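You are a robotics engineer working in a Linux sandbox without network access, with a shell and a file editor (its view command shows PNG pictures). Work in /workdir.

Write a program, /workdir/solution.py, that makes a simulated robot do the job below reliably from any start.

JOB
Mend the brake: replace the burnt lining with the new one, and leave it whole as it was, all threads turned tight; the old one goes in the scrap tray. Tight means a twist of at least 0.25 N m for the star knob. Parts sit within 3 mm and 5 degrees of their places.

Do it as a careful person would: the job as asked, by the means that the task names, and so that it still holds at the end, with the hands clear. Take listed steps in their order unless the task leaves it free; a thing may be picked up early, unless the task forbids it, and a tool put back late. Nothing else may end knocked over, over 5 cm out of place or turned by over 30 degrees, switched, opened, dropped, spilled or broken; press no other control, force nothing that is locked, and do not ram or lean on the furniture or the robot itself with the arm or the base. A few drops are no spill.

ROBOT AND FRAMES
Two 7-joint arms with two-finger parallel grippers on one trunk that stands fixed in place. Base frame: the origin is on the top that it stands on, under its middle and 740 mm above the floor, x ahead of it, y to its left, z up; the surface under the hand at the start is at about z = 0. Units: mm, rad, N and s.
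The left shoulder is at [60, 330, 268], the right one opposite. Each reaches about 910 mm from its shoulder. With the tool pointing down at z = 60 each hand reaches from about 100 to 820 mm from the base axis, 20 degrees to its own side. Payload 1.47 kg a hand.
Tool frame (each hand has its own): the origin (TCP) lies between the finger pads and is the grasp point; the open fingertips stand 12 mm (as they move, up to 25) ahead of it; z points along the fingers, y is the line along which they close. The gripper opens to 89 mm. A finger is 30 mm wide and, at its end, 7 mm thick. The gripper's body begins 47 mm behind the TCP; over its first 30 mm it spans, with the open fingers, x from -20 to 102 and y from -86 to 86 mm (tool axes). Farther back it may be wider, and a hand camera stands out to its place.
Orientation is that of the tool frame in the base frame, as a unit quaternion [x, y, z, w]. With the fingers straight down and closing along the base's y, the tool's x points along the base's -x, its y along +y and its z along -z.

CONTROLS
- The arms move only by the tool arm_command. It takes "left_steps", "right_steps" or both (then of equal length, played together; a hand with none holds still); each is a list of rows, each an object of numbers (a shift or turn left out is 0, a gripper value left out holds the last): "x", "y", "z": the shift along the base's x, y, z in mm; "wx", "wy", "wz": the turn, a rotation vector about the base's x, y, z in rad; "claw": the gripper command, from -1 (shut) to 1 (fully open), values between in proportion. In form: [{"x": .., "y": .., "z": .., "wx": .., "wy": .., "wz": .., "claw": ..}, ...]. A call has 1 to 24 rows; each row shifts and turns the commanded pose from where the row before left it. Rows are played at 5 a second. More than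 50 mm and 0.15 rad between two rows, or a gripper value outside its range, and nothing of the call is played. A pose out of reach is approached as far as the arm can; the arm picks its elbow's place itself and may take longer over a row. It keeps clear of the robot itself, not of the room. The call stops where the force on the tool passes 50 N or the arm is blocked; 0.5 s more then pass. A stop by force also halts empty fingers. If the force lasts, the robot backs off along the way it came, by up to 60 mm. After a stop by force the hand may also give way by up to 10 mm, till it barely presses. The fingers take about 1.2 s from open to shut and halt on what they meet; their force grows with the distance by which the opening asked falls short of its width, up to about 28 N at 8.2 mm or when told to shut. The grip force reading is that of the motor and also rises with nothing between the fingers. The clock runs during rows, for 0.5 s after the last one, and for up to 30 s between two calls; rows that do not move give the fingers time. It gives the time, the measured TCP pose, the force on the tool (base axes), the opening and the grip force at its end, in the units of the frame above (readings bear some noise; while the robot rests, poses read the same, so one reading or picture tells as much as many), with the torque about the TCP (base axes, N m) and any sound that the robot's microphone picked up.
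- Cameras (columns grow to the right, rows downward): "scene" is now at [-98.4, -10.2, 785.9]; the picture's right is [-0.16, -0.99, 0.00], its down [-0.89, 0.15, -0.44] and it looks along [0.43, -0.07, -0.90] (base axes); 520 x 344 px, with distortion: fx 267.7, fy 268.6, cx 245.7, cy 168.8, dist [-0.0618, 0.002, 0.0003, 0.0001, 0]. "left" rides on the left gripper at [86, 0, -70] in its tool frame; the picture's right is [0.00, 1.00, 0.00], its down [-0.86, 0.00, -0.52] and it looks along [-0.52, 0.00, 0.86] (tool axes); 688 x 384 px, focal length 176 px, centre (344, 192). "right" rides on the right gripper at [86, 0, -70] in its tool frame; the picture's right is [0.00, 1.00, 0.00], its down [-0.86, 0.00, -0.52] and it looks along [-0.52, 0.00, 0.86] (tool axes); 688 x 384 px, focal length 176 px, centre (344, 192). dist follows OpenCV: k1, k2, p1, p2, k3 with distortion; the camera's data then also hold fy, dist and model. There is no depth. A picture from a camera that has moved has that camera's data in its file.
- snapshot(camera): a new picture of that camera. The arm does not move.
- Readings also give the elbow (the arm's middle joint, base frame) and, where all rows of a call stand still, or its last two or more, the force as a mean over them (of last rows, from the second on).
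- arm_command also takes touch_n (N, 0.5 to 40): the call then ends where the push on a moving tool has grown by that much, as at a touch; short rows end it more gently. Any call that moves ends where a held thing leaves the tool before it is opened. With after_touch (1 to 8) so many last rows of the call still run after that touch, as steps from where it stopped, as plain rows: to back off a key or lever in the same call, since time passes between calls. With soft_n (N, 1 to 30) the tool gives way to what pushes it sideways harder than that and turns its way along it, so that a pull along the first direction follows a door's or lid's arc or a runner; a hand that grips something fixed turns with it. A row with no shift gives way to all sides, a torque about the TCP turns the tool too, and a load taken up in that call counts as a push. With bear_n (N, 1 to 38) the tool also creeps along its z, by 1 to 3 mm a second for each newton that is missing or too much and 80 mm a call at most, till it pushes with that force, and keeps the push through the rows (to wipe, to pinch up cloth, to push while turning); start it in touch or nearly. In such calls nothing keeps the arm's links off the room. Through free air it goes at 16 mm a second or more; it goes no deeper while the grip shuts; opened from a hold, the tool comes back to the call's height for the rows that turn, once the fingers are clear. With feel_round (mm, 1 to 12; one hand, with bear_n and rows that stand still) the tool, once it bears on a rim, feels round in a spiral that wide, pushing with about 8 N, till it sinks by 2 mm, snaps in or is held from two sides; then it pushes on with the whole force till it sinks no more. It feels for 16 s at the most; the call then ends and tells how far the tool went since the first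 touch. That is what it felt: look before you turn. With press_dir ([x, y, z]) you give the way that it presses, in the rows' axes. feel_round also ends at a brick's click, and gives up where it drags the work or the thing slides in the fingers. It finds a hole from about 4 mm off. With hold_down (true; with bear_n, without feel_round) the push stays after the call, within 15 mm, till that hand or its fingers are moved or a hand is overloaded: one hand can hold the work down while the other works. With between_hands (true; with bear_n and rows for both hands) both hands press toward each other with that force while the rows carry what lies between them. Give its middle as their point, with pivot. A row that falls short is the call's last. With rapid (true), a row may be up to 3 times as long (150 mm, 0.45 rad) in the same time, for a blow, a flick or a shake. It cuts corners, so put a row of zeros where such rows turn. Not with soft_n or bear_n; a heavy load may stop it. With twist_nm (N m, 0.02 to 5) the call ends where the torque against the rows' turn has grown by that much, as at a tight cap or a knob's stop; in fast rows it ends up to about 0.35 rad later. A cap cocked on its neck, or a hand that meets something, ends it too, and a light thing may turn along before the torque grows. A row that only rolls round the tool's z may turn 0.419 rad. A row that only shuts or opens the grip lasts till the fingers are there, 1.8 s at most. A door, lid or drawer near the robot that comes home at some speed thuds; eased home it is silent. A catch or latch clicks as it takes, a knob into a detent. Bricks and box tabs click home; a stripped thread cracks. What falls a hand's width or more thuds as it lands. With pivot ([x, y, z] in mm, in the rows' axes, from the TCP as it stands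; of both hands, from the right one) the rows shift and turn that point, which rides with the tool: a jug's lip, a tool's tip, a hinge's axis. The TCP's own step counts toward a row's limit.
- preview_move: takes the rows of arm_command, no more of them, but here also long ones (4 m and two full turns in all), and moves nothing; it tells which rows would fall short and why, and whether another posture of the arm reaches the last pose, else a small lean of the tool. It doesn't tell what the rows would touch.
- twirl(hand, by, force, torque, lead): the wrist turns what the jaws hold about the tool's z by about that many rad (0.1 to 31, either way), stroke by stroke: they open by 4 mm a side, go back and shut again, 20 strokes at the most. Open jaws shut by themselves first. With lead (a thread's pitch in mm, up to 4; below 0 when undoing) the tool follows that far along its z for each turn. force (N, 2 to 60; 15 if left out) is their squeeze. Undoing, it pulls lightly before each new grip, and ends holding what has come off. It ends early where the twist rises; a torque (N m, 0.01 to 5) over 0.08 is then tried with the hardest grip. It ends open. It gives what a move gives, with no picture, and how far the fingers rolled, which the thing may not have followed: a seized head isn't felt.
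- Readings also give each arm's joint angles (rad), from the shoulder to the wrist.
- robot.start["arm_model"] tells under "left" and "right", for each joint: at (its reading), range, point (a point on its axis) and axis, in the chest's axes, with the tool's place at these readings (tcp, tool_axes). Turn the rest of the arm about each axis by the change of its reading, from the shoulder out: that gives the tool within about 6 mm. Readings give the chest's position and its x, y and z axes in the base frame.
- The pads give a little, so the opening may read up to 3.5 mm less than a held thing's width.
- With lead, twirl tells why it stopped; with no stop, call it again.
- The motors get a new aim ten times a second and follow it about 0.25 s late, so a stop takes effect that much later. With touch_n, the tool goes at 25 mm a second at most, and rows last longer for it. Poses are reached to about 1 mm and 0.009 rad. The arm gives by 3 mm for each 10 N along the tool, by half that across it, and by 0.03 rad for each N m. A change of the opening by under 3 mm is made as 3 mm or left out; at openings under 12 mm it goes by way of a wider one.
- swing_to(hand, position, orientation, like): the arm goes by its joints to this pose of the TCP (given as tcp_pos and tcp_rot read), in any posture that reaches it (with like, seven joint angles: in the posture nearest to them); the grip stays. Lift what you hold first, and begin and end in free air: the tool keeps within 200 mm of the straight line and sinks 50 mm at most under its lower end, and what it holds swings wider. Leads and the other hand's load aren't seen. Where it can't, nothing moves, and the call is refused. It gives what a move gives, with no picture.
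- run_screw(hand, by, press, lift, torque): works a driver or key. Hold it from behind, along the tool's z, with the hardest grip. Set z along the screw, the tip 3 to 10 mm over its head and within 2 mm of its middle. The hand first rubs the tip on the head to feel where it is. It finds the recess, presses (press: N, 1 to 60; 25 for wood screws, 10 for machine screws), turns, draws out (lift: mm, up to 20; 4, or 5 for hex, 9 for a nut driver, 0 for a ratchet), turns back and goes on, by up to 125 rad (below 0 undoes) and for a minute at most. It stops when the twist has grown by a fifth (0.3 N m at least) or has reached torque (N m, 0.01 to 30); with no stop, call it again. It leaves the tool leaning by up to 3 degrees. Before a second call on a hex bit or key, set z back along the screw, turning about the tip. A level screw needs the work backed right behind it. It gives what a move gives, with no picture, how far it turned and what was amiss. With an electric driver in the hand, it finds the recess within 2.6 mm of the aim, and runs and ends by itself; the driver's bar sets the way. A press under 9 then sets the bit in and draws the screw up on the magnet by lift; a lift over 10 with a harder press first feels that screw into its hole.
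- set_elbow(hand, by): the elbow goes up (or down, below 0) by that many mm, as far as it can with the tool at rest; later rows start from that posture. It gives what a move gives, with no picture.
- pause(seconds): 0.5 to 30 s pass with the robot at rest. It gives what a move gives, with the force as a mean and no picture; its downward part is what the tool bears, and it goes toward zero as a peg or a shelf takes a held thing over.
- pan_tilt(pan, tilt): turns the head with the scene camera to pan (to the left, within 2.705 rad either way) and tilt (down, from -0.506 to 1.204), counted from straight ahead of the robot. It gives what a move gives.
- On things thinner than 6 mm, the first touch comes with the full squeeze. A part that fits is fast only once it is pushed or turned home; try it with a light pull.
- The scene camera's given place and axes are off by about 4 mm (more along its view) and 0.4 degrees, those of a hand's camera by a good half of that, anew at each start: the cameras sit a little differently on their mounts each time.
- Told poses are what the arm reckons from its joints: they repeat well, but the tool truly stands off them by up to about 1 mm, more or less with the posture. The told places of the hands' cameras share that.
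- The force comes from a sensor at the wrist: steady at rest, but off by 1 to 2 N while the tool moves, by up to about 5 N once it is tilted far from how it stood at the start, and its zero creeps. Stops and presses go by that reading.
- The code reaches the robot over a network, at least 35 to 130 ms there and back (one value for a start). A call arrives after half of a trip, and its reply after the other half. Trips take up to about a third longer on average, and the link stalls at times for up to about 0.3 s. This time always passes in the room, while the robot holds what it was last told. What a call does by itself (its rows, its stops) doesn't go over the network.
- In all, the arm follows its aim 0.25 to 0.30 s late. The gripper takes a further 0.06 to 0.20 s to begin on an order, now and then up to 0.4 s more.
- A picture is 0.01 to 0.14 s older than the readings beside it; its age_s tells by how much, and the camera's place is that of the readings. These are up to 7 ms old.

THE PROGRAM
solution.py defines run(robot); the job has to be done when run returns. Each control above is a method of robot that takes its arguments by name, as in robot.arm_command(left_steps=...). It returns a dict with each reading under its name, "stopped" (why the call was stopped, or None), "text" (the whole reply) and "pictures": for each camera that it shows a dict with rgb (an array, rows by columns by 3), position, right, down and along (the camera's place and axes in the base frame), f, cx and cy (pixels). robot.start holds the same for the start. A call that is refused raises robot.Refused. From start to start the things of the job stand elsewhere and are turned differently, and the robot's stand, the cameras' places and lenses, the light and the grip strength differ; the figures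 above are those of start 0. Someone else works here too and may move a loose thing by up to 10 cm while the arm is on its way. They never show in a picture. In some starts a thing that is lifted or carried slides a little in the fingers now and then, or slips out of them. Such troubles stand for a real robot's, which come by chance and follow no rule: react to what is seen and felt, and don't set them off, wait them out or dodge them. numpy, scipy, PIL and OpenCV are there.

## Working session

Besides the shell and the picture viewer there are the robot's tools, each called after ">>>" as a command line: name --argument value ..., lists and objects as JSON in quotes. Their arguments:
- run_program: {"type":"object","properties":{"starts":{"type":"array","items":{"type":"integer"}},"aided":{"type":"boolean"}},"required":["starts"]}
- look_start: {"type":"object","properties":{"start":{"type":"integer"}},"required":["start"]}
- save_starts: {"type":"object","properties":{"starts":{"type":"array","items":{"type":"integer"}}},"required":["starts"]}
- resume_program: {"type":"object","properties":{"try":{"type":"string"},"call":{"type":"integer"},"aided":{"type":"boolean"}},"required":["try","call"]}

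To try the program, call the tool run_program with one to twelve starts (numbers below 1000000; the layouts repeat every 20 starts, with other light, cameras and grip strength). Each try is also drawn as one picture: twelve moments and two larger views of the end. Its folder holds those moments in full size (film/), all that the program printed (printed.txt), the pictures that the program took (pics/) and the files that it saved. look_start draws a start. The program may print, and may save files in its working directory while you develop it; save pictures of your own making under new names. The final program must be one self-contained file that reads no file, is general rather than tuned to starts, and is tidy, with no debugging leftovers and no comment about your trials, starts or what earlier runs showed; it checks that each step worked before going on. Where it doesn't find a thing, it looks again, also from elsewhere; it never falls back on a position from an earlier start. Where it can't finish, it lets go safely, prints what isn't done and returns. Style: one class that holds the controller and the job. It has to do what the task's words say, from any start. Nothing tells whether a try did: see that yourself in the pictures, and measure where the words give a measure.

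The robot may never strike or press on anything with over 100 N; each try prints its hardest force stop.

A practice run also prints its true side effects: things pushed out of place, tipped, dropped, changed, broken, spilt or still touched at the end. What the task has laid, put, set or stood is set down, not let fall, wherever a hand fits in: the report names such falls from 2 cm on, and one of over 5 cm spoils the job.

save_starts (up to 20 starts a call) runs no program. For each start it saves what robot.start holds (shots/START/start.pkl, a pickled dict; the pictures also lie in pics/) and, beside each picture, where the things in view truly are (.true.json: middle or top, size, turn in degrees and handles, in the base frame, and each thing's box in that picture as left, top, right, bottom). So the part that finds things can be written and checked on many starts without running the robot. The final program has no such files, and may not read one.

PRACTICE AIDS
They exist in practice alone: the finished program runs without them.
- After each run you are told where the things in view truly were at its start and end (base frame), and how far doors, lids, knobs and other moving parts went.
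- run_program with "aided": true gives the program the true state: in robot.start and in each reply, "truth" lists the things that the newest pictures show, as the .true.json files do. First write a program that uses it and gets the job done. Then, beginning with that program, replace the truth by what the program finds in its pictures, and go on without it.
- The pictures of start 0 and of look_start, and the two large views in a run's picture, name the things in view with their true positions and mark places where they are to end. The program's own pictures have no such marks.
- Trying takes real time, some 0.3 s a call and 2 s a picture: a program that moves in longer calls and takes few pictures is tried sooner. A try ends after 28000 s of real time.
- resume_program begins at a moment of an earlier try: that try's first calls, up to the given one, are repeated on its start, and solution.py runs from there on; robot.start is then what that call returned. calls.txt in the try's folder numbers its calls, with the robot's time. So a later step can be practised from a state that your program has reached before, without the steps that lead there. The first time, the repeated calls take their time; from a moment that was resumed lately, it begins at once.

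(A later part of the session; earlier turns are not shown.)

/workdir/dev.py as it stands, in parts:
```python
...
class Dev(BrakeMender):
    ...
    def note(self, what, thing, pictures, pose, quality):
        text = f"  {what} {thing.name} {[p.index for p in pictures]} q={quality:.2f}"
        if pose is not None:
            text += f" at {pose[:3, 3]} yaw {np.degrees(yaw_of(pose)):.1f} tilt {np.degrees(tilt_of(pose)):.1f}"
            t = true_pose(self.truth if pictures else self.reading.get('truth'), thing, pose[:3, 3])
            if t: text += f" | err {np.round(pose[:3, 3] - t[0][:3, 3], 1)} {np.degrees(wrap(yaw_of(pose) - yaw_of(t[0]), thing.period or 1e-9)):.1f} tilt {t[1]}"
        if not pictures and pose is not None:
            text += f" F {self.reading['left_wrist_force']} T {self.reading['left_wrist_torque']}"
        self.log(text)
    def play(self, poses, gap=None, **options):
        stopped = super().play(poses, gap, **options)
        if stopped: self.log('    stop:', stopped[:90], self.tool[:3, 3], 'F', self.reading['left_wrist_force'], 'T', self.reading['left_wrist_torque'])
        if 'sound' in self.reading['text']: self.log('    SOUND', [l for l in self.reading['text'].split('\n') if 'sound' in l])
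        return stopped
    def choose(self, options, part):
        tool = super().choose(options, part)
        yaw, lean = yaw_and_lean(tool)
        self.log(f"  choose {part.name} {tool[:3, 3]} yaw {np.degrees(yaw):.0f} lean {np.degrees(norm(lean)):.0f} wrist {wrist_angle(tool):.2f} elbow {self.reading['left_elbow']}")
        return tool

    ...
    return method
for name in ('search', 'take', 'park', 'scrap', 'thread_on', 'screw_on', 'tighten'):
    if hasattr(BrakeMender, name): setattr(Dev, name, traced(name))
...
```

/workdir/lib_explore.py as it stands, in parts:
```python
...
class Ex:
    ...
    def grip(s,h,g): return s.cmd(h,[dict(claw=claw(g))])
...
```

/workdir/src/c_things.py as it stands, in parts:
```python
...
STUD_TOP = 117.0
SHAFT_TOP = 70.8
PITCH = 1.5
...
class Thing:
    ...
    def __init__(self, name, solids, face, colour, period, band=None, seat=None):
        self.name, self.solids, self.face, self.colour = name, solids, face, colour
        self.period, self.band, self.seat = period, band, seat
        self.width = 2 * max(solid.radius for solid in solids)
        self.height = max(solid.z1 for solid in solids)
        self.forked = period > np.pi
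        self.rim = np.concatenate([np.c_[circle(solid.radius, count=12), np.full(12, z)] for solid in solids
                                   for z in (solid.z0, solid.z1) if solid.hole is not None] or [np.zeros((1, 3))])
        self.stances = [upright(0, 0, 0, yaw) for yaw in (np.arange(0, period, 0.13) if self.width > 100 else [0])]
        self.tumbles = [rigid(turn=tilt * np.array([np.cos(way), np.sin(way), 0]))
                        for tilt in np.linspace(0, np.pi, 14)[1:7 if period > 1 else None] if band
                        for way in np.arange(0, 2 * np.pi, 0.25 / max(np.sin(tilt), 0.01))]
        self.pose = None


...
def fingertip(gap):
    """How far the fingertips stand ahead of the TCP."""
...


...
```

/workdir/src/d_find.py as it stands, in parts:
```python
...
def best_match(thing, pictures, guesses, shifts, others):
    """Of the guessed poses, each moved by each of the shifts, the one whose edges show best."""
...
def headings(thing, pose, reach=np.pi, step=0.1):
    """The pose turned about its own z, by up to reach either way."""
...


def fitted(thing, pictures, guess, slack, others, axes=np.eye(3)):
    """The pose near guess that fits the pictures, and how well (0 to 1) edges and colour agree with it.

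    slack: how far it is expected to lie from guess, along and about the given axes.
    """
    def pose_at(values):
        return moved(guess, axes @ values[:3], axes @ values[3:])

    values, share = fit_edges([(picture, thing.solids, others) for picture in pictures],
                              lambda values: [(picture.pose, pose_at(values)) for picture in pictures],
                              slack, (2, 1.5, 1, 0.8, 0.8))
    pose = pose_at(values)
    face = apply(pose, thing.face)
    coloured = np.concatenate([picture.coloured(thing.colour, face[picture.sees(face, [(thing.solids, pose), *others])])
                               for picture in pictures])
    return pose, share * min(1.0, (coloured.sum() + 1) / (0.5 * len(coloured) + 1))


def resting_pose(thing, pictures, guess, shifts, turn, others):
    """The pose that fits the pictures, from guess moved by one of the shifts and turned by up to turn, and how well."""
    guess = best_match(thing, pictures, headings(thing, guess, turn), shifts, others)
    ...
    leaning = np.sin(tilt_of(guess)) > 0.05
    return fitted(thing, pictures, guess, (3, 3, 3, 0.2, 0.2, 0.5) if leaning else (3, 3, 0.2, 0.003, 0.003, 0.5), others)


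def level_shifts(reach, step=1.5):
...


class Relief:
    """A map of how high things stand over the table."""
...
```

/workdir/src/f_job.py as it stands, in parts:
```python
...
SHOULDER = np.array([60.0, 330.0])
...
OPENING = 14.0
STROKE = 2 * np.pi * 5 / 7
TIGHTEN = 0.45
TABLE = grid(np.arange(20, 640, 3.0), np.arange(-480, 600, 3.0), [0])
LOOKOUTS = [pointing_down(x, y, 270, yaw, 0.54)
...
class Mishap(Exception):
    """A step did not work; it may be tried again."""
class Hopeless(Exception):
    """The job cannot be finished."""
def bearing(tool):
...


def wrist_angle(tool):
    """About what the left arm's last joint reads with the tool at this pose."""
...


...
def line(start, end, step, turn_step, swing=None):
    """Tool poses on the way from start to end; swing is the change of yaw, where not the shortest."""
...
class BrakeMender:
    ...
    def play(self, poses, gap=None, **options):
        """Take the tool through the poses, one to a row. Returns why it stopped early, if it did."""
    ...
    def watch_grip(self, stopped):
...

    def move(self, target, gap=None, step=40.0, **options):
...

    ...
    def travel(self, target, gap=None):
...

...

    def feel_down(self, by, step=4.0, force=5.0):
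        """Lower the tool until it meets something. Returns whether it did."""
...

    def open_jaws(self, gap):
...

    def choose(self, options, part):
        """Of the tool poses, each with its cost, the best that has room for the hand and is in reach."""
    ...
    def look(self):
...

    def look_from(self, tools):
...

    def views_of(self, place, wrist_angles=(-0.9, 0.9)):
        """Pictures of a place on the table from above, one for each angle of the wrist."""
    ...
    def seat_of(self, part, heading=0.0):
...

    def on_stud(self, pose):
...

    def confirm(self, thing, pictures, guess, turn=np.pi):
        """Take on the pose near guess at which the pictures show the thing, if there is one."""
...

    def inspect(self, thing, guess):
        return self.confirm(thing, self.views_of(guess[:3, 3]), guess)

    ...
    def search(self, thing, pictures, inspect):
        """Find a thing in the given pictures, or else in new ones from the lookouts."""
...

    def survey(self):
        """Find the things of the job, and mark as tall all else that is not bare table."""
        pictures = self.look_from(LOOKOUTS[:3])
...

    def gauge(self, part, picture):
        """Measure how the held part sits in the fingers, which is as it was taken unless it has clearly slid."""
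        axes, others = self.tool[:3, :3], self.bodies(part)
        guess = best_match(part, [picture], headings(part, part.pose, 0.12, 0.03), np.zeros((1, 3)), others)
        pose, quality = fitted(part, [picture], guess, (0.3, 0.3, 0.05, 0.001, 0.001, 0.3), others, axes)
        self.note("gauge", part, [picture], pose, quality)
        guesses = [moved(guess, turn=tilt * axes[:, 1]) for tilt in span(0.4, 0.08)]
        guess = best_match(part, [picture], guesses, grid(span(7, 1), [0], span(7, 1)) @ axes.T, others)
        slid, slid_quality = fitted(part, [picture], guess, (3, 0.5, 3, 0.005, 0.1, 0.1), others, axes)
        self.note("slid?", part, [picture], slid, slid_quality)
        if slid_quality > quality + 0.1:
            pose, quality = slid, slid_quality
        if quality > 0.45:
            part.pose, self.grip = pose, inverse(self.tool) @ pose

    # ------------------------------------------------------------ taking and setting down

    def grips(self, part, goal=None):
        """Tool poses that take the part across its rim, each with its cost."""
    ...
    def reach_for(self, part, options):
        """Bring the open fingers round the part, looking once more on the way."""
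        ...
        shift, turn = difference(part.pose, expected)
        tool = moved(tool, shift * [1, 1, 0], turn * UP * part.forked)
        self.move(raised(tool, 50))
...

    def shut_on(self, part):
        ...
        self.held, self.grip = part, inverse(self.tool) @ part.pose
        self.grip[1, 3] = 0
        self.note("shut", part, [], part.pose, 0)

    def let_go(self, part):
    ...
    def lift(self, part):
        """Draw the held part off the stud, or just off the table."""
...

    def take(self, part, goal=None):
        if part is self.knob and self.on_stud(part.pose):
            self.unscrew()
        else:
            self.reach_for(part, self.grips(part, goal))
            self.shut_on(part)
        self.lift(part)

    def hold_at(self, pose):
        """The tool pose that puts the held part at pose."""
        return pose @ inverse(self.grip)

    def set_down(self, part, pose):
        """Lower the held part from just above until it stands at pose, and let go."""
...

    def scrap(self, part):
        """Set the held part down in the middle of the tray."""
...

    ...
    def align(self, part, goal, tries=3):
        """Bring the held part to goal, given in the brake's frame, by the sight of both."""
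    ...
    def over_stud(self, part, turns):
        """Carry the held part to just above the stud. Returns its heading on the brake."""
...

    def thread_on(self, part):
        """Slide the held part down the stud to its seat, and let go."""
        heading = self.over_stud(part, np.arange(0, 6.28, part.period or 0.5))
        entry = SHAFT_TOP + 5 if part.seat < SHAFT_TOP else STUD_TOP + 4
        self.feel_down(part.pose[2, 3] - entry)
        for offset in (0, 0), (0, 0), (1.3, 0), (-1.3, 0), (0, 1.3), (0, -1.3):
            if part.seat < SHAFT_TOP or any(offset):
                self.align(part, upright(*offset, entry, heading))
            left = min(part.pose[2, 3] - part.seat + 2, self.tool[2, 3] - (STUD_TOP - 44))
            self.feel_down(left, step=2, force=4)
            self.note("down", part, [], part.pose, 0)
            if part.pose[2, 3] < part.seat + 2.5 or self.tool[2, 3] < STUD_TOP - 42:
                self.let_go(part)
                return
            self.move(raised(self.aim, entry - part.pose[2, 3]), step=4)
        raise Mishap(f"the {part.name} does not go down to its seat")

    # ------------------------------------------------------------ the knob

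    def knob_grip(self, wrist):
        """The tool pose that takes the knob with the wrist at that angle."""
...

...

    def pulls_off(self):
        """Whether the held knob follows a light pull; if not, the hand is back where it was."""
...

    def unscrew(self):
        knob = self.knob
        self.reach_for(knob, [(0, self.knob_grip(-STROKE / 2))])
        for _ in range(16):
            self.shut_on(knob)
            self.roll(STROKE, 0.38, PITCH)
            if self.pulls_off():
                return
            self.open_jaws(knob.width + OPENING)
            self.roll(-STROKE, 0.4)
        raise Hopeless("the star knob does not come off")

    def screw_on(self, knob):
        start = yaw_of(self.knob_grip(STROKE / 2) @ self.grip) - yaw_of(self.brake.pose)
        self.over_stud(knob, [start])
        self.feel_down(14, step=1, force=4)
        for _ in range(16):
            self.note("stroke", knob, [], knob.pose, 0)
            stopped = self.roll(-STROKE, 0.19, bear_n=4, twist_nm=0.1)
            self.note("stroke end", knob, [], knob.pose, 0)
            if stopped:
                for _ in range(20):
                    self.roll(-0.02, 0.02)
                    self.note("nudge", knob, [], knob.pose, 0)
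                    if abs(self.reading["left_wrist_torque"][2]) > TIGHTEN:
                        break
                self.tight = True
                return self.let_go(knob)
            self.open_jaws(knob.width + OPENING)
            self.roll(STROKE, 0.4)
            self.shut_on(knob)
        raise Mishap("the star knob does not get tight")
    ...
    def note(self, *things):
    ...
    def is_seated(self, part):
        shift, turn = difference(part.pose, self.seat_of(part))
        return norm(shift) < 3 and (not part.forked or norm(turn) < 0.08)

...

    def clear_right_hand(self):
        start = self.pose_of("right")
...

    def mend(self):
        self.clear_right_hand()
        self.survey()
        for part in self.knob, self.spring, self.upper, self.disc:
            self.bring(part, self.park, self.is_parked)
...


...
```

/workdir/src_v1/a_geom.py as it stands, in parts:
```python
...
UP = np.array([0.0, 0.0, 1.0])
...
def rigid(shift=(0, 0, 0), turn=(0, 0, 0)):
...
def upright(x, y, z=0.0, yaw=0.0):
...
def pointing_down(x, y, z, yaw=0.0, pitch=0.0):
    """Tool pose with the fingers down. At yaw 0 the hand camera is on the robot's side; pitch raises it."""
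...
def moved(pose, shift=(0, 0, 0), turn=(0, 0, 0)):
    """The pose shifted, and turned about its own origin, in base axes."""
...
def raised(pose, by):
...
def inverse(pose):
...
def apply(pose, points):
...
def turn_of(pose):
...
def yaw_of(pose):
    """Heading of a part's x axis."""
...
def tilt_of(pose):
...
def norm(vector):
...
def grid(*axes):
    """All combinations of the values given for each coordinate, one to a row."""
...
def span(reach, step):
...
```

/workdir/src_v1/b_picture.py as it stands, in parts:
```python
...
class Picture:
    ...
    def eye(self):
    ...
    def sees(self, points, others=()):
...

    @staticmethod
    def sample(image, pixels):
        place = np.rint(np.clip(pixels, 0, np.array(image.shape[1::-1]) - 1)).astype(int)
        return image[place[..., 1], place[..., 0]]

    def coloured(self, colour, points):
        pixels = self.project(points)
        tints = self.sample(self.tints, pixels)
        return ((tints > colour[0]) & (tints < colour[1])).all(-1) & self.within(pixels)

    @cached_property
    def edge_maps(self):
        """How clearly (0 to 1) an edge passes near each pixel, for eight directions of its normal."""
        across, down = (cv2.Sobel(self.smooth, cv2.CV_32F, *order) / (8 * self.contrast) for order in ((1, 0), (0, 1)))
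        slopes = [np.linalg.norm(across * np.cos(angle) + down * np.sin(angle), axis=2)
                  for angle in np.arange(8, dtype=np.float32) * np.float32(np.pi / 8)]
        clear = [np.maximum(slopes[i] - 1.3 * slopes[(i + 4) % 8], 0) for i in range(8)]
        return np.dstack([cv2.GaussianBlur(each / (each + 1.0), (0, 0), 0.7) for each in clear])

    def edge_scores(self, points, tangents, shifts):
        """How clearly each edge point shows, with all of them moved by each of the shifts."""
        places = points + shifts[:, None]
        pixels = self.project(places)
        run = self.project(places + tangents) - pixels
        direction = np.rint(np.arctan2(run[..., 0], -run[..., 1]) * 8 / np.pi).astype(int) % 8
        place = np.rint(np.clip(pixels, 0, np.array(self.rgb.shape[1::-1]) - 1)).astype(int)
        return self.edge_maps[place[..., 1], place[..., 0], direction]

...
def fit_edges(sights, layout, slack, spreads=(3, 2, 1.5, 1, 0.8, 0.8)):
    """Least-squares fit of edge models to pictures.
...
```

View /workdir/tmp/a.png

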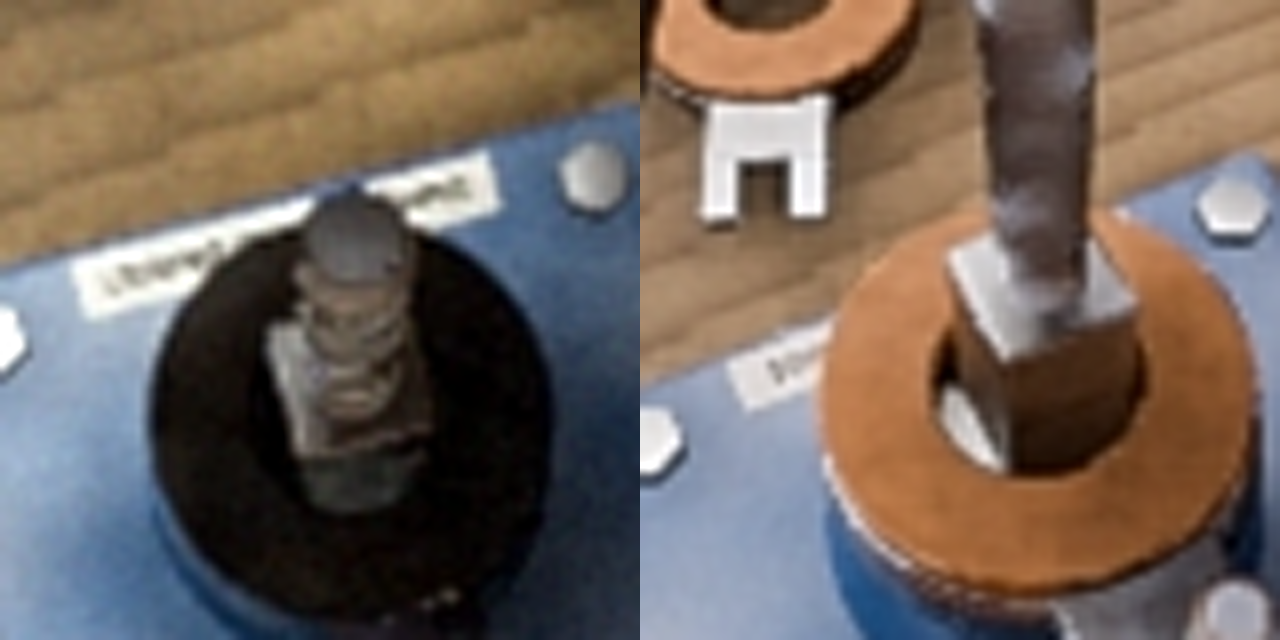

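```bash
cd /workdir; python3 - <<'E'
s=open('src/d_find.py').read()
a=s.index('def fitted'); b=s.index('def resting_pose')
s=s[:a]+'''def farther(pose, eye, share):
    """The pose moved away from the eye, so that a body there looks smaller by that share."""
    return moved(pose, share * (apply(pose, 8 * UP) - eye))


def fitted(thing, pictures, guess, slack, others, axes=np.eye(3)):
    """The pose near guess that fits the pictures, and how well (0 to 1) edges and colour agree with it.

    slack: how far it is expected to lie from guess, along and about the given axes. Light and blur
    change how large a thing looks, so its size is left a little free.
    """
    def pose_at(values):
        return moved(guess, axes @ values[:3], axes @ values[3:6])

    def layout(values):
        return [(picture.pose, farther(pose_at(values), picture.eye, values[6])) for picture in pictures]

    values, share = fit_edges([(picture, thing.solids, others) for picture in pictures], layout,
                              (*slack, 0.006 * thing.is_part + 1e-5), (2, 1.5, 1, 0.8, 0.8))
    pose = pose_at(values)
    fitted.size = values[6]
    face = apply(pose, thing.face)
    coloured = np.concatenate([picture.coloured(thing.colour, face[picture.sees(face, [(thing.solids, pose), *others])])
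                               for picture in pictures])
    return pose, share * min(1.0, (coloured.sum() + 1) / (0.5 * len(coloured) + 1))


'''+s[b:]
s=s.replace("(3, 3, 0.2, 0.003, 0.003, 0.5)","(3, 3, 0.1, 0.003, 0.003, 0.5)")
open('src/d_find.py','w').write(s)
s=open('src/c_things.py').read()
s=s.replace("        self.forked = period > np.pi\n","        self.is_part, self.forked = band is not None, period > np.pi\n")
open('src/c_things.py','w').write(s)

s=open('src/f_job.py').read()
def swap(name,new,nxt):
    global s
    a=s.index('    def '+name+'('); b=s.index(nxt,a+10)
    s=s[:a]+new+s[b:]
swap('feel_down','''    def unwind(self):
        """High over the table, swing the arm into its plain posture."""
        self.move(raised(self.aim, max(0, HOME[2, 3] - self.aim[2, 3])))
        try:
            self.reading = self.robot.swing_to(hand="left", position=HOME[:3, 3].tolist(), like=PLAIN_POSTURE,
                                               orientation=Rotation.from_matrix(HOME[:3, :3]).as_quat().tolist())
        except self.robot.Refused as refusal:
            print(f"The arm keeps its posture: {refusal}")
        self.aim = self.tool
        self.watch_grip(self.reading["stopped"])

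''','    def feel_down(') if False else None
s=s.replace('''    def feel_down(self''','''    def unwind(self):
        """High over the table, swing the arm into its plain posture."""
        self.move(raised(self.aim, max(0, HOME[2, 3] - self.aim[2, 3])))
        try:
            self.reading = self.robot.swing_to(hand="left", position=HOME[:3, 3].tolist(), like=PLAIN_POSTURE,
                                               orientation=Rotation.from_matrix(HOME[:3, :3]).as_quat().tolist())
        except self.robot.Refused as refusal:
            print(f"The arm keeps its posture: {refusal}")
        self.aim = self.tool
        self.watch_grip(self.reading["stopped"])

    def feel_down(self''',1)
s=s.replace("TABLE = grid","HOME = pointing_down(330, 60, 350)\nPLAIN_POSTURE = [0.8, -0.1, 0.0, 1.9, 0.0, 1.5, -2.35]\nTABLE = grid")
swap('confirm','''    def confirm(self, thing, pictures, guess, turn=np.pi, least=0.5):
        """Take on the pose near guess at which the pictures show the thing, if there is one."""
        shifts, others = level_shifts(6), self.bodies(thing)
        if self.on_stud(guess):
            guess = self.seat_of(thing, yaw_of(inverse(self.brake.pose) @ guess))
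            shifts = grid([0], [0], np.arange(0, STUD_TOP + 3 - thing.seat, 0.5))
        pose, quality = resting_pose(thing, pictures, guess, shifts, turn, others)
        self.note("confirm", thing, pictures, pose, quality)
        seen = quality > least and all(norm(pose[:3, 3] - other[:3, 3]) > 8 for solids, other in others
                                       if solids is not self.tray.solids)
        if seen:
            thing.pose = pose
        return seen

    def still_there(self, thing):
        """Whether a new picture shows the thing where it was."""
        before = thing.pose
        return self.confirm(thing, [self.look()], before, 0.2, 0.38) and norm(thing.pose[:3, 3] - before[:3, 3]) < 4

    def calibrate(self, brake, guess):
        """Fit the brake's pose and the camera's seat on the hand to close views from all round."""
        pictures = self.look_from([self.over_brake(guess, 148, wrist) for wrist in (-2.4, -1.2, 0, 1.2, 2.4)])
        if len(pictures) < 3:
            return False
        guess = best_match(brake, pictures, headings(brake, guess, 0.15, 0.03), level_shifts(9), [])
        things, seats = [brake, *self.stack], [np.eye(4)] + [upright(0, 0, part.seat) for part in self.stack]

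        def fit(shown, spreads):
            pairs = [(picture, i) for picture in pictures for i in range(shown)]
            bodies = [(thing.solids, guess @ seat) for thing, seat in zip(things, seats)]

            def poses(values):
                return self.mount @ rigid(values[:3], values[3:6]), moved(guess, values[6:9], values[9] * UP)

            def layout(values):
                mount, base = poses(values)
                cameras = [picture.told @ mount for picture, _ in pairs]
                return [(camera, farther(base @ seats[i], camera[:3, 3], values[10 + i]))
                        for camera, (_, i) in zip(cameras, pairs)]

            values, quality = fit_edges([(picture, things[i].solids, bodies[:i] + bodies[i + 1:]) for picture, i in pairs],
                                        layout, [3, 3, 3, 0.006, 0.006, 0.006, 3, 3, 0.05, 0.05] + [0.002] * shown, spreads)
            print(values[10:] * 100, poses(values)[0][:3, 3], np.degrees(turn_of(poses(values)[0])))
            return *poses(values), quality

        self.mount, guess, quality = fit(len(things) - 1, (5, 4, 3, 2, 1.5, 1))
        seats[-1] = inverse(guess) @ best_match(self.knob, pictures, headings(self.knob, guess @ seats[-1], step=0.03),
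                                                grid([0], [0], span(3, 0.5)), [])
        mount, guess, quality = fit(len(things), (1.5, 1, 0.8, 0.8))
        self.note("calibrate", brake, pictures, guess, quality)
        self.mount = mount if quality > 0.5 else np.eye(4)
        if quality > 0.5:
            for thing, seat in zip(things, seats):
                thing.pose = guess @ seat
        return quality > 0.5

''','    def inspect(')
swap('locate','''    def take_stock(self, part):
        """Look again at the part in work and at all that lies near the hand, and find what is not where it was."""
        here = self.tool[:3, 3]
        pictures = self.views_of(here)
        missing = [thing for thing in self.things[1:] if thing is not self.held and (
            thing.pose is None or (thing is part or norm(thing.pose[:2, 3] - here[:2]) < 150 and not self.on_stud(thing.pose))
            and not self.confirm(thing, pictures, thing.pose, least=0.45))]
        for thing in missing:
            thing.pose = None
        for thing in missing:
            by_brake = thing is part and norm(here[:2] - self.brake.pose[:2, 3]) < 120
            if not (by_brake and self.confirm(thing, pictures, self.seat_of(thing))):
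                self.search(thing, pictures, self.inspect)

''','    def survey(')
swap('gauge','''    def gauge(self, part, picture):
        """Measure how the held part sits in the fingers: at the depth at which it was taken, unless it has slid."""
        axes, others = self.tool[:3, :3], self.bodies(part)
        guess = best_match(part, [picture], headings(part, part.pose, 0.18, 0.03), level_shifts(1, 0.5), others)
        pose, quality = fitted(part, [picture], guess, (1, 1, 0.02, 0.001, 0.001, 0.3), others, axes)
        self.note("gauge", part, [picture], pose, quality)
        if quality < 0.55 or abs(axes[:, 0] @ (pose[:3, 3] - part.pose[:3, 3])) > 1.6:
            guesses = [moved(guess, turn=tilt * axes[:, 1]) for guess in headings(part, part.pose, 0.2)
                       for tilt in span(0.48, 0.08)]
            guess = best_match(part, [picture], guesses, grid(span(7, 1), [0], span(9, 1)) @ axes.T, others)
            slid, slid_quality = fitted(part, [picture], guess, (1, 0.5, 3, 0.005, 0.1, 0.1), others, axes)
            self.note("slid?", part, [picture], slid, slid_quality)
            if slid_quality > quality + 0.1:
                pose, quality = slid, slid_quality
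        if quality > 0.4:
            part.pose, self.grip = pose, inverse(self.tool) @ pose

''','    # -----')
s=s.replace("        self.grip[1, 3] = 0\n        self.note(\"shut\", part, [], part.pose, 0)\n","")
s=s.replace("turn * UP * part.forked)","turn * UP * (part.forked and not self.on_stud(expected)))")
swap('take','''    def take(self, part, goal=None):
        """Pick a part up; one that is to go to goal ends up held square."""
        if abs(self.reading["left_joint angles"][2]) > 1.3:
            self.unwind()
        if part is self.knob and self.on_stud(part.pose):
            self.unscrew()
        else:
            self.reach_for(part, self.grips(part, goal))
            self.shut_on(part)
        self.lift(part)

''','    def hold_at(')
swap('park','''    def free_places(self, part):
        """Some free places on the table, each with a cost that is lowest near the brake and with room all round."""
        free = (Relief(self.clutter, self.bodies(part)).heights == 0).astype(np.uint8)
        places, room = Relief.places(), Relief.CELL * cv2.distanceTransform(free, cv2.DIST_L2, 5).ravel()
        reach = np.linalg.norm(places[:, :2] - SHOULDER, axis=1)
        cost = np.linalg.norm(places - self.brake.pose[:3, 3], axis=1) + 8 * np.maximum(0, 74 - room)
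        cost += 8 * np.maximum(0, np.abs(reach - 410) - 140) + 4 * np.maximum(0, 200 - places[:, 0])
        for _ in range(5):
            place = places[cost.argmin()]
            yield cost.min() / 40, place
            cost[np.linalg.norm(places - place, axis=1) < 50] = np.inf

    def park(self, part):
        """Set the held part down on a free place."""
        tool = self.choose([(cost + 0.2 * abs(turn), self.hold_at(upright(*place, yaw_of(part.pose) + turn)))
                            for cost, place in self.free_places(part) for turn in span(np.pi, np.pi / 8)], part)
        pose = tool @ self.grip
        self.travel(raised(tool, 45))
        self.gauge(part, self.look())
        self.set_down(part, pose)

''','    def scrap(')
swap('thread_on','''    def thread_on(self, part):
        """Slide the held part down the stud to its seat, and let go."""
        heading = self.over_stud(part, np.arange(0, 6.28, part.period or 0.5))
        entry = SHAFT_TOP + 4 if part.seat < SHAFT_TOP else STUD_TOP + 4
        self.feel_down(part.pose[2, 3] - entry)
        for x, y in (0, 0), (0, 0), (-1.2, 0), (0, 1), (0, -1), (1.2, 0):
            if part.seat < SHAFT_TOP or x or y:
                self.align(part, upright(x - 0.4 * part.forked, y, entry, heading))
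            left = min(part.pose[2, 3] - part.seat + 2, self.tool[2, 3] - (STUD_TOP - 44))
            self.feel_down(left, step=2, force=5)
            self.note("down", part, [], part.pose, 0)
            if part.pose[2, 3] < part.seat + 2.5 or self.tool[2, 3] < STUD_TOP - 42:
                return self.let_go(part)
            self.move(raised(self.aim, entry - part.pose[2, 3]), step=4)
        self.lift(part)
        raise Mishap(f"the {part.name} does not go down to its seat")

''','    # -----')
a=s.index('    def knob_grip('); b=s.index('    def pulls_off(')
s=s[:a]+'''    @staticmethod
    def over_brake(brake, height, wrist):
        """The tool pose in line with the stud of a brake at that pose, with the wrist at that angle."""
        return pointing_down(*brake[:2, 3], height, bearing(brake) + np.pi + wrist)

    def knob_grip(self, wrist):
        """The tool pose that takes the knob on the stud with the wrist at that angle."""
        height = self.knob.pose[2, 3] + self.knob.band[0] + fingertip(self.knob.width)
        return self.over_brake(self.brake.pose, height, wrist)

    def turn_knob(self, angle, step, lead=0.0, **options):
        """Turn the held knob about its axis, rising by lead for each whole turn."""
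        count = int(np.ceil(abs(angle) / step))
        axis = upright(*(self.aim @ self.grip)[:2, 3])
        return self.play([axis @ upright(0, 0, turn * lead / (2 * np.pi), turn) @ inverse(axis) @ self.aim
                          for turn in angle * np.arange(1, count + 1) / count], **options)

    def regrip_knob(self, wrist):
        """Let go of the knob, roll the wrist back to that angle and take the knob again."""
        knob = self.knob
        knob.pose = upright(*self.brake.pose[:2, 3], knob.pose[2, 3], yaw_of(knob.pose))
        self.open_jaws(knob.width + OPENING)
        if self.play(line(self.aim, self.knob_grip(wrist), 40, 0.14, wrist - wrist_angle(self.aim))):
            raise Mishap("the hand was held up at the star knob")
        self.shut_on(knob)

'''+s[b:]
swap('unscrew','''    def unscrew(self):
        self.tight = False
        self.reach_for(self.knob, [(0, self.knob_grip(-STROKE / 2))])
        self.shut_on(self.knob)
        for _ in range(16):
            self.turn_knob(STROKE, 0.14, PITCH)
            if self.pulls_off():
                return
            self.regrip_knob(-STROKE / 2)
        raise Hopeless("the star knob does not come off")

    def screw_on(self, knob):
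        start = yaw_of(self.knob_grip(STROKE / 2) @ self.grip) - yaw_of(self.brake.pose)
        self.over_stud(knob, [start])
        self.feel_down(14, step=1, force=4)
        for _ in range(16):
            self.note("stroke", knob, [], knob.pose, 0)
            stopped = self.turn_knob(-STROKE, 0.14, bear_n=4, twist_nm=0.1)
            self.note("stroke end", knob, [], knob.pose, 0)
            if stopped:
                for _ in range(20):
                    self.turn_knob(-0.02, 0.02)
                    self.note("nudge", knob, [], knob.pose, 0)
                    if abs(self.reading["left_wrist_torque"][2]) > TIGHTEN:
                        break
                self.tight = True
                return self.let_go(knob)
            self.regrip_knob(STROKE / 2)
        raise Mishap("the star knob does not get tight")

''','    # -----')
s=s.replace("(not part.forked or norm(turn) < 0.08)","(not part.forked or norm(turn) < 0.2)")
swap('bring','''    def recover(self, part):
        """After a mishap, free the hand and see where everything is."""
        for _ in range(4):
            try:
                self.take_stock(part)
                if not self.held:
                    return
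                self.park(part)
            except Mishap as mishap:
                print(f"Trying again: {mishap}.")
                self.unwind()
        raise Hopeless(f"the {part.name} is out of hand")

    def bring(self, part, deliver, arrived):
        """Take a part and deliver it, starting afresh after a mishap, until it is seen to have arrived."""
        goal = self.seat_of(part) if deliver in (self.thread_on, self.screw_on) else None
        for _ in range(8):
            try:
                self.take(part, goal)
                if goal is not None and tilt_of(self.grip) < 2.9:
                    self.park(part)
                else:
                    deliver(part)
                if not self.confirm(part, [self.look()], part.pose, 0.2):
                    raise Mishap(f"the {part.name} is not where it was put")
            except Mishap as mishap:
                print(f"Trying again: {mishap}.")
                self.recover(part)
            if arrived(part):
                return
        raise Hopeless(f"the {part.name} could not be put in its place")

''','    def clear_right_hand(')
s=s.replace("        self.clear_right_hand()\n        self.survey()","        self.clear_right_hand()\n        self.unwind()\n        self.survey()")
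open('src/f_job.py','w').write(s)

s=open('dev.py').read()
s=s.replace('''q={quality:.2f}"''','''q={quality:.2f} s={100 * getattr(fitted, 'size', 0):.1f}"''')
s=s.replace('''f" at {pose[:3, 3]} yaw''','''f" {np.round(pose[:3, 3], 1)} yaw''')
s=s.replace("stopped[:90]","stopped[11:18] + stopped[30:60]")
s=s.replace("'tighten')","'unwind', 'take_stock')")
s=s.replace('''        text = f"  {what}''','''        if what == 'sighting' and quality < 0.35: return
        text = f"  {what}''')
s=s.replace("elbow {self.reading['left_elbow']}","j {np.round(self.reading['left_joint angles'][:3], 1)}")
open('dev.py','w').write(s)
E
./build.sh dev.py
```

```text
1317 solution.py
```

>>> run_program --starts '[4]' --aided true

```text
start 4: the program ran to its end; ended at 1230 s after 826 calls; force stops 0; side effects: none; picture: runs/017_start4/film.png
truly, at the start (base frame, mm): lining middle [229.0, 134.0, 6.0], turned -50.0 degrees; brake disc middle [310.0, 50.0, 58.0], turned -90.0 degrees; lining middle [322.0, 50.0, 69.0], turned -90.0 degrees; spring plate middle [310.0, 50.0, 91.0], turned -90.0 degrees; star knob middle [310.0, 50.0, 119.0], turned -90.0 degrees; burnt lining middle [322.0, 50.0, 46.0], turned -90.0 degrees; scrap top [268.0, -128.0, 4.0], turned -121.0 degrees; brake leaflet middle [593.0, 32.0, 133.0], turned -101.0 degrees; scrap tray middle [268.0, -128.0, 13.0], turned -121.0 degrees
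truly, at the end (base frame, mm): lining middle [321.0, 50.0, 46.0], turned -91.0 degrees; brake disc middle [385.0, 267.0, 7.0], turned -85.0 degrees; lining middle [440.0, 183.0, 6.0], turned -46.0 degrees; spring plate middle [191.0, 30.0, 16.0], turned -89.0 degrees; star knob middle [333.0, 184.0, 12.0], turned 64.0 degrees; burnt lining middle [267.0, -129.0, 10.0], turned -121.0 degrees; scrap top [268.0, -128.0, 4.0], turned -121.0 degrees; brake leaflet middle [593.0, 32.0, 133.0], turned -101.0 degrees; scrap tray middle [268.0, -128.0, 13.0], turned -121.0 degrees
| err [ 0.3 -1.2 -0.3] 1.0 tilt 0 F [-0.4, -0.4, -1.4] T [0.05, -0.08, 0.02]
1174.0     stop: row 6 (the force on the tool changed  [310.4  50.1  93.9] F [-0.5, -0.5, -1.5] T [0.07, -0.09, 0.02]
1174.0   down brake disc [] q=0.00 s=0.0 [310.9  49.6  68.9] yaw -90.0 tilt 0.2 | err [-0.1 -1.4 -0.1] 2.0 tilt 0 F [-0.5, -0.5, -1.5] T [0.07, -0.09, 0.02]
Trying again: the brake disc does not go down to its seat.
1177.7 TAKE_STOCK brake disc
1183.7   confirm spring plate [167, 168] q=0.79 s=-0.1 [190.4  29.6   0. ] yaw -1.0 tilt 0.1 | err [-0.6 -0.4  0. ] -0.0 tilt 0
1183.7   confirm star knob [167, 168] q=0.84 s=0.2 [332.7 182.   -0. ] yaw -0.2 tilt 0.0 | err [-0.3 -2.  -0. ] 0.1 tilt 0
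1183.7 PARK brake disc
1183.7   choose brake disc [383.5  265.61  25.01] yaw -177 lean 0 wrist 0.25 j [ 0.3 -0.3  0.5]
1187.2   gauge brake disc [169] q=0.88 s=0.4 [383.4 265.2  45.4] yaw 0.9 tilt 0.5 | err [ 0.4 -0.8 -0.1] -1.1 tilt 1
1191.5     stop: row 6 (the force on the tool changed  [384.9 267.   25. ] F [-0.7, -0.4, -0.3] T [0.04, -0.09, 0.01]
1191.5   down brake disc [] q=0.00 s=0.4 [384.4 266.5  -0. ] yaw 3.4 tilt 0.1 | err [-0.6 -0.5 -0. ] -1.6 tilt 0 F [-0.7, -0.4, -0.3] T [0.04, -0.09, 0.01]
1193.7 TAKE_STOCK brake disc
1200.6   confirm brake disc [170, 171] q=0.87 s=0.3 [384.3 265.8  -0. ] yaw 5.8 tilt 0.0 | err [-0.7 -1.2 -0. ] 0.8 tilt 0
1200.6   confirm upper lining [170, 171] q=0.94 s=0.3 [430.6 173.9  -0. ] yaw 44.2 tilt 0.0 | err [-1.2 -1.1 -0. ] 0.2 tilt 0
1200.6   confirm star knob [170, 171] q=0.16 s=0.1 [332.2 182.8  -0. ] yaw -1.6 tilt 0.0 | err [-0.8 -1.2 -0. ] -1.3 tilt 0
1200.6 SEARCH star knob
1200.6   sighting star knob [170, 171] q=0.37 s=0.0 [367.5 204.1  18.7] yaw -8.1 tilt 65.9 | err [34.5 20.1 18.7] -7.9 tilt 0
1219.9   sighting star knob [172, 173, 174] q=0.78 s=0.0 [332.3 182.7  -0. ] yaw -0.9 tilt 0.0 | err [-0.7 -1.3 -0. ] -0.7 tilt 0
1229.5   confirm star knob [175, 176] q=0.67 s=0.1 [332.3 182.7  -0. ] yaw -0.5 tilt 0.0 | err [-0.7 -1.3 -0. ] -0.2 tilt 0
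Traceback (most recent call last):
  File "solution.py", line 1313, in run
    d.mend()
    ~~~~~~^^
  File "solution.py", line 1243, in mend
    self.bring(part, self.thread_on, self.is_seated)
    ~~~~~~~~~~^^^^^^^^^^^^^^^^^^^^^^^^^^^^^^^^^^^^^^
  File "solution.py", line 1228, in bring
    raise Hopeless(f"the {part.name} could not be put in its place")
<run_path>.Hopeless: the brake disc could not be put in its place

mount [ 0.33 -2.07 -4.22] [-0.21  0.18  0.1 ] pictures 176 cpu 131
```

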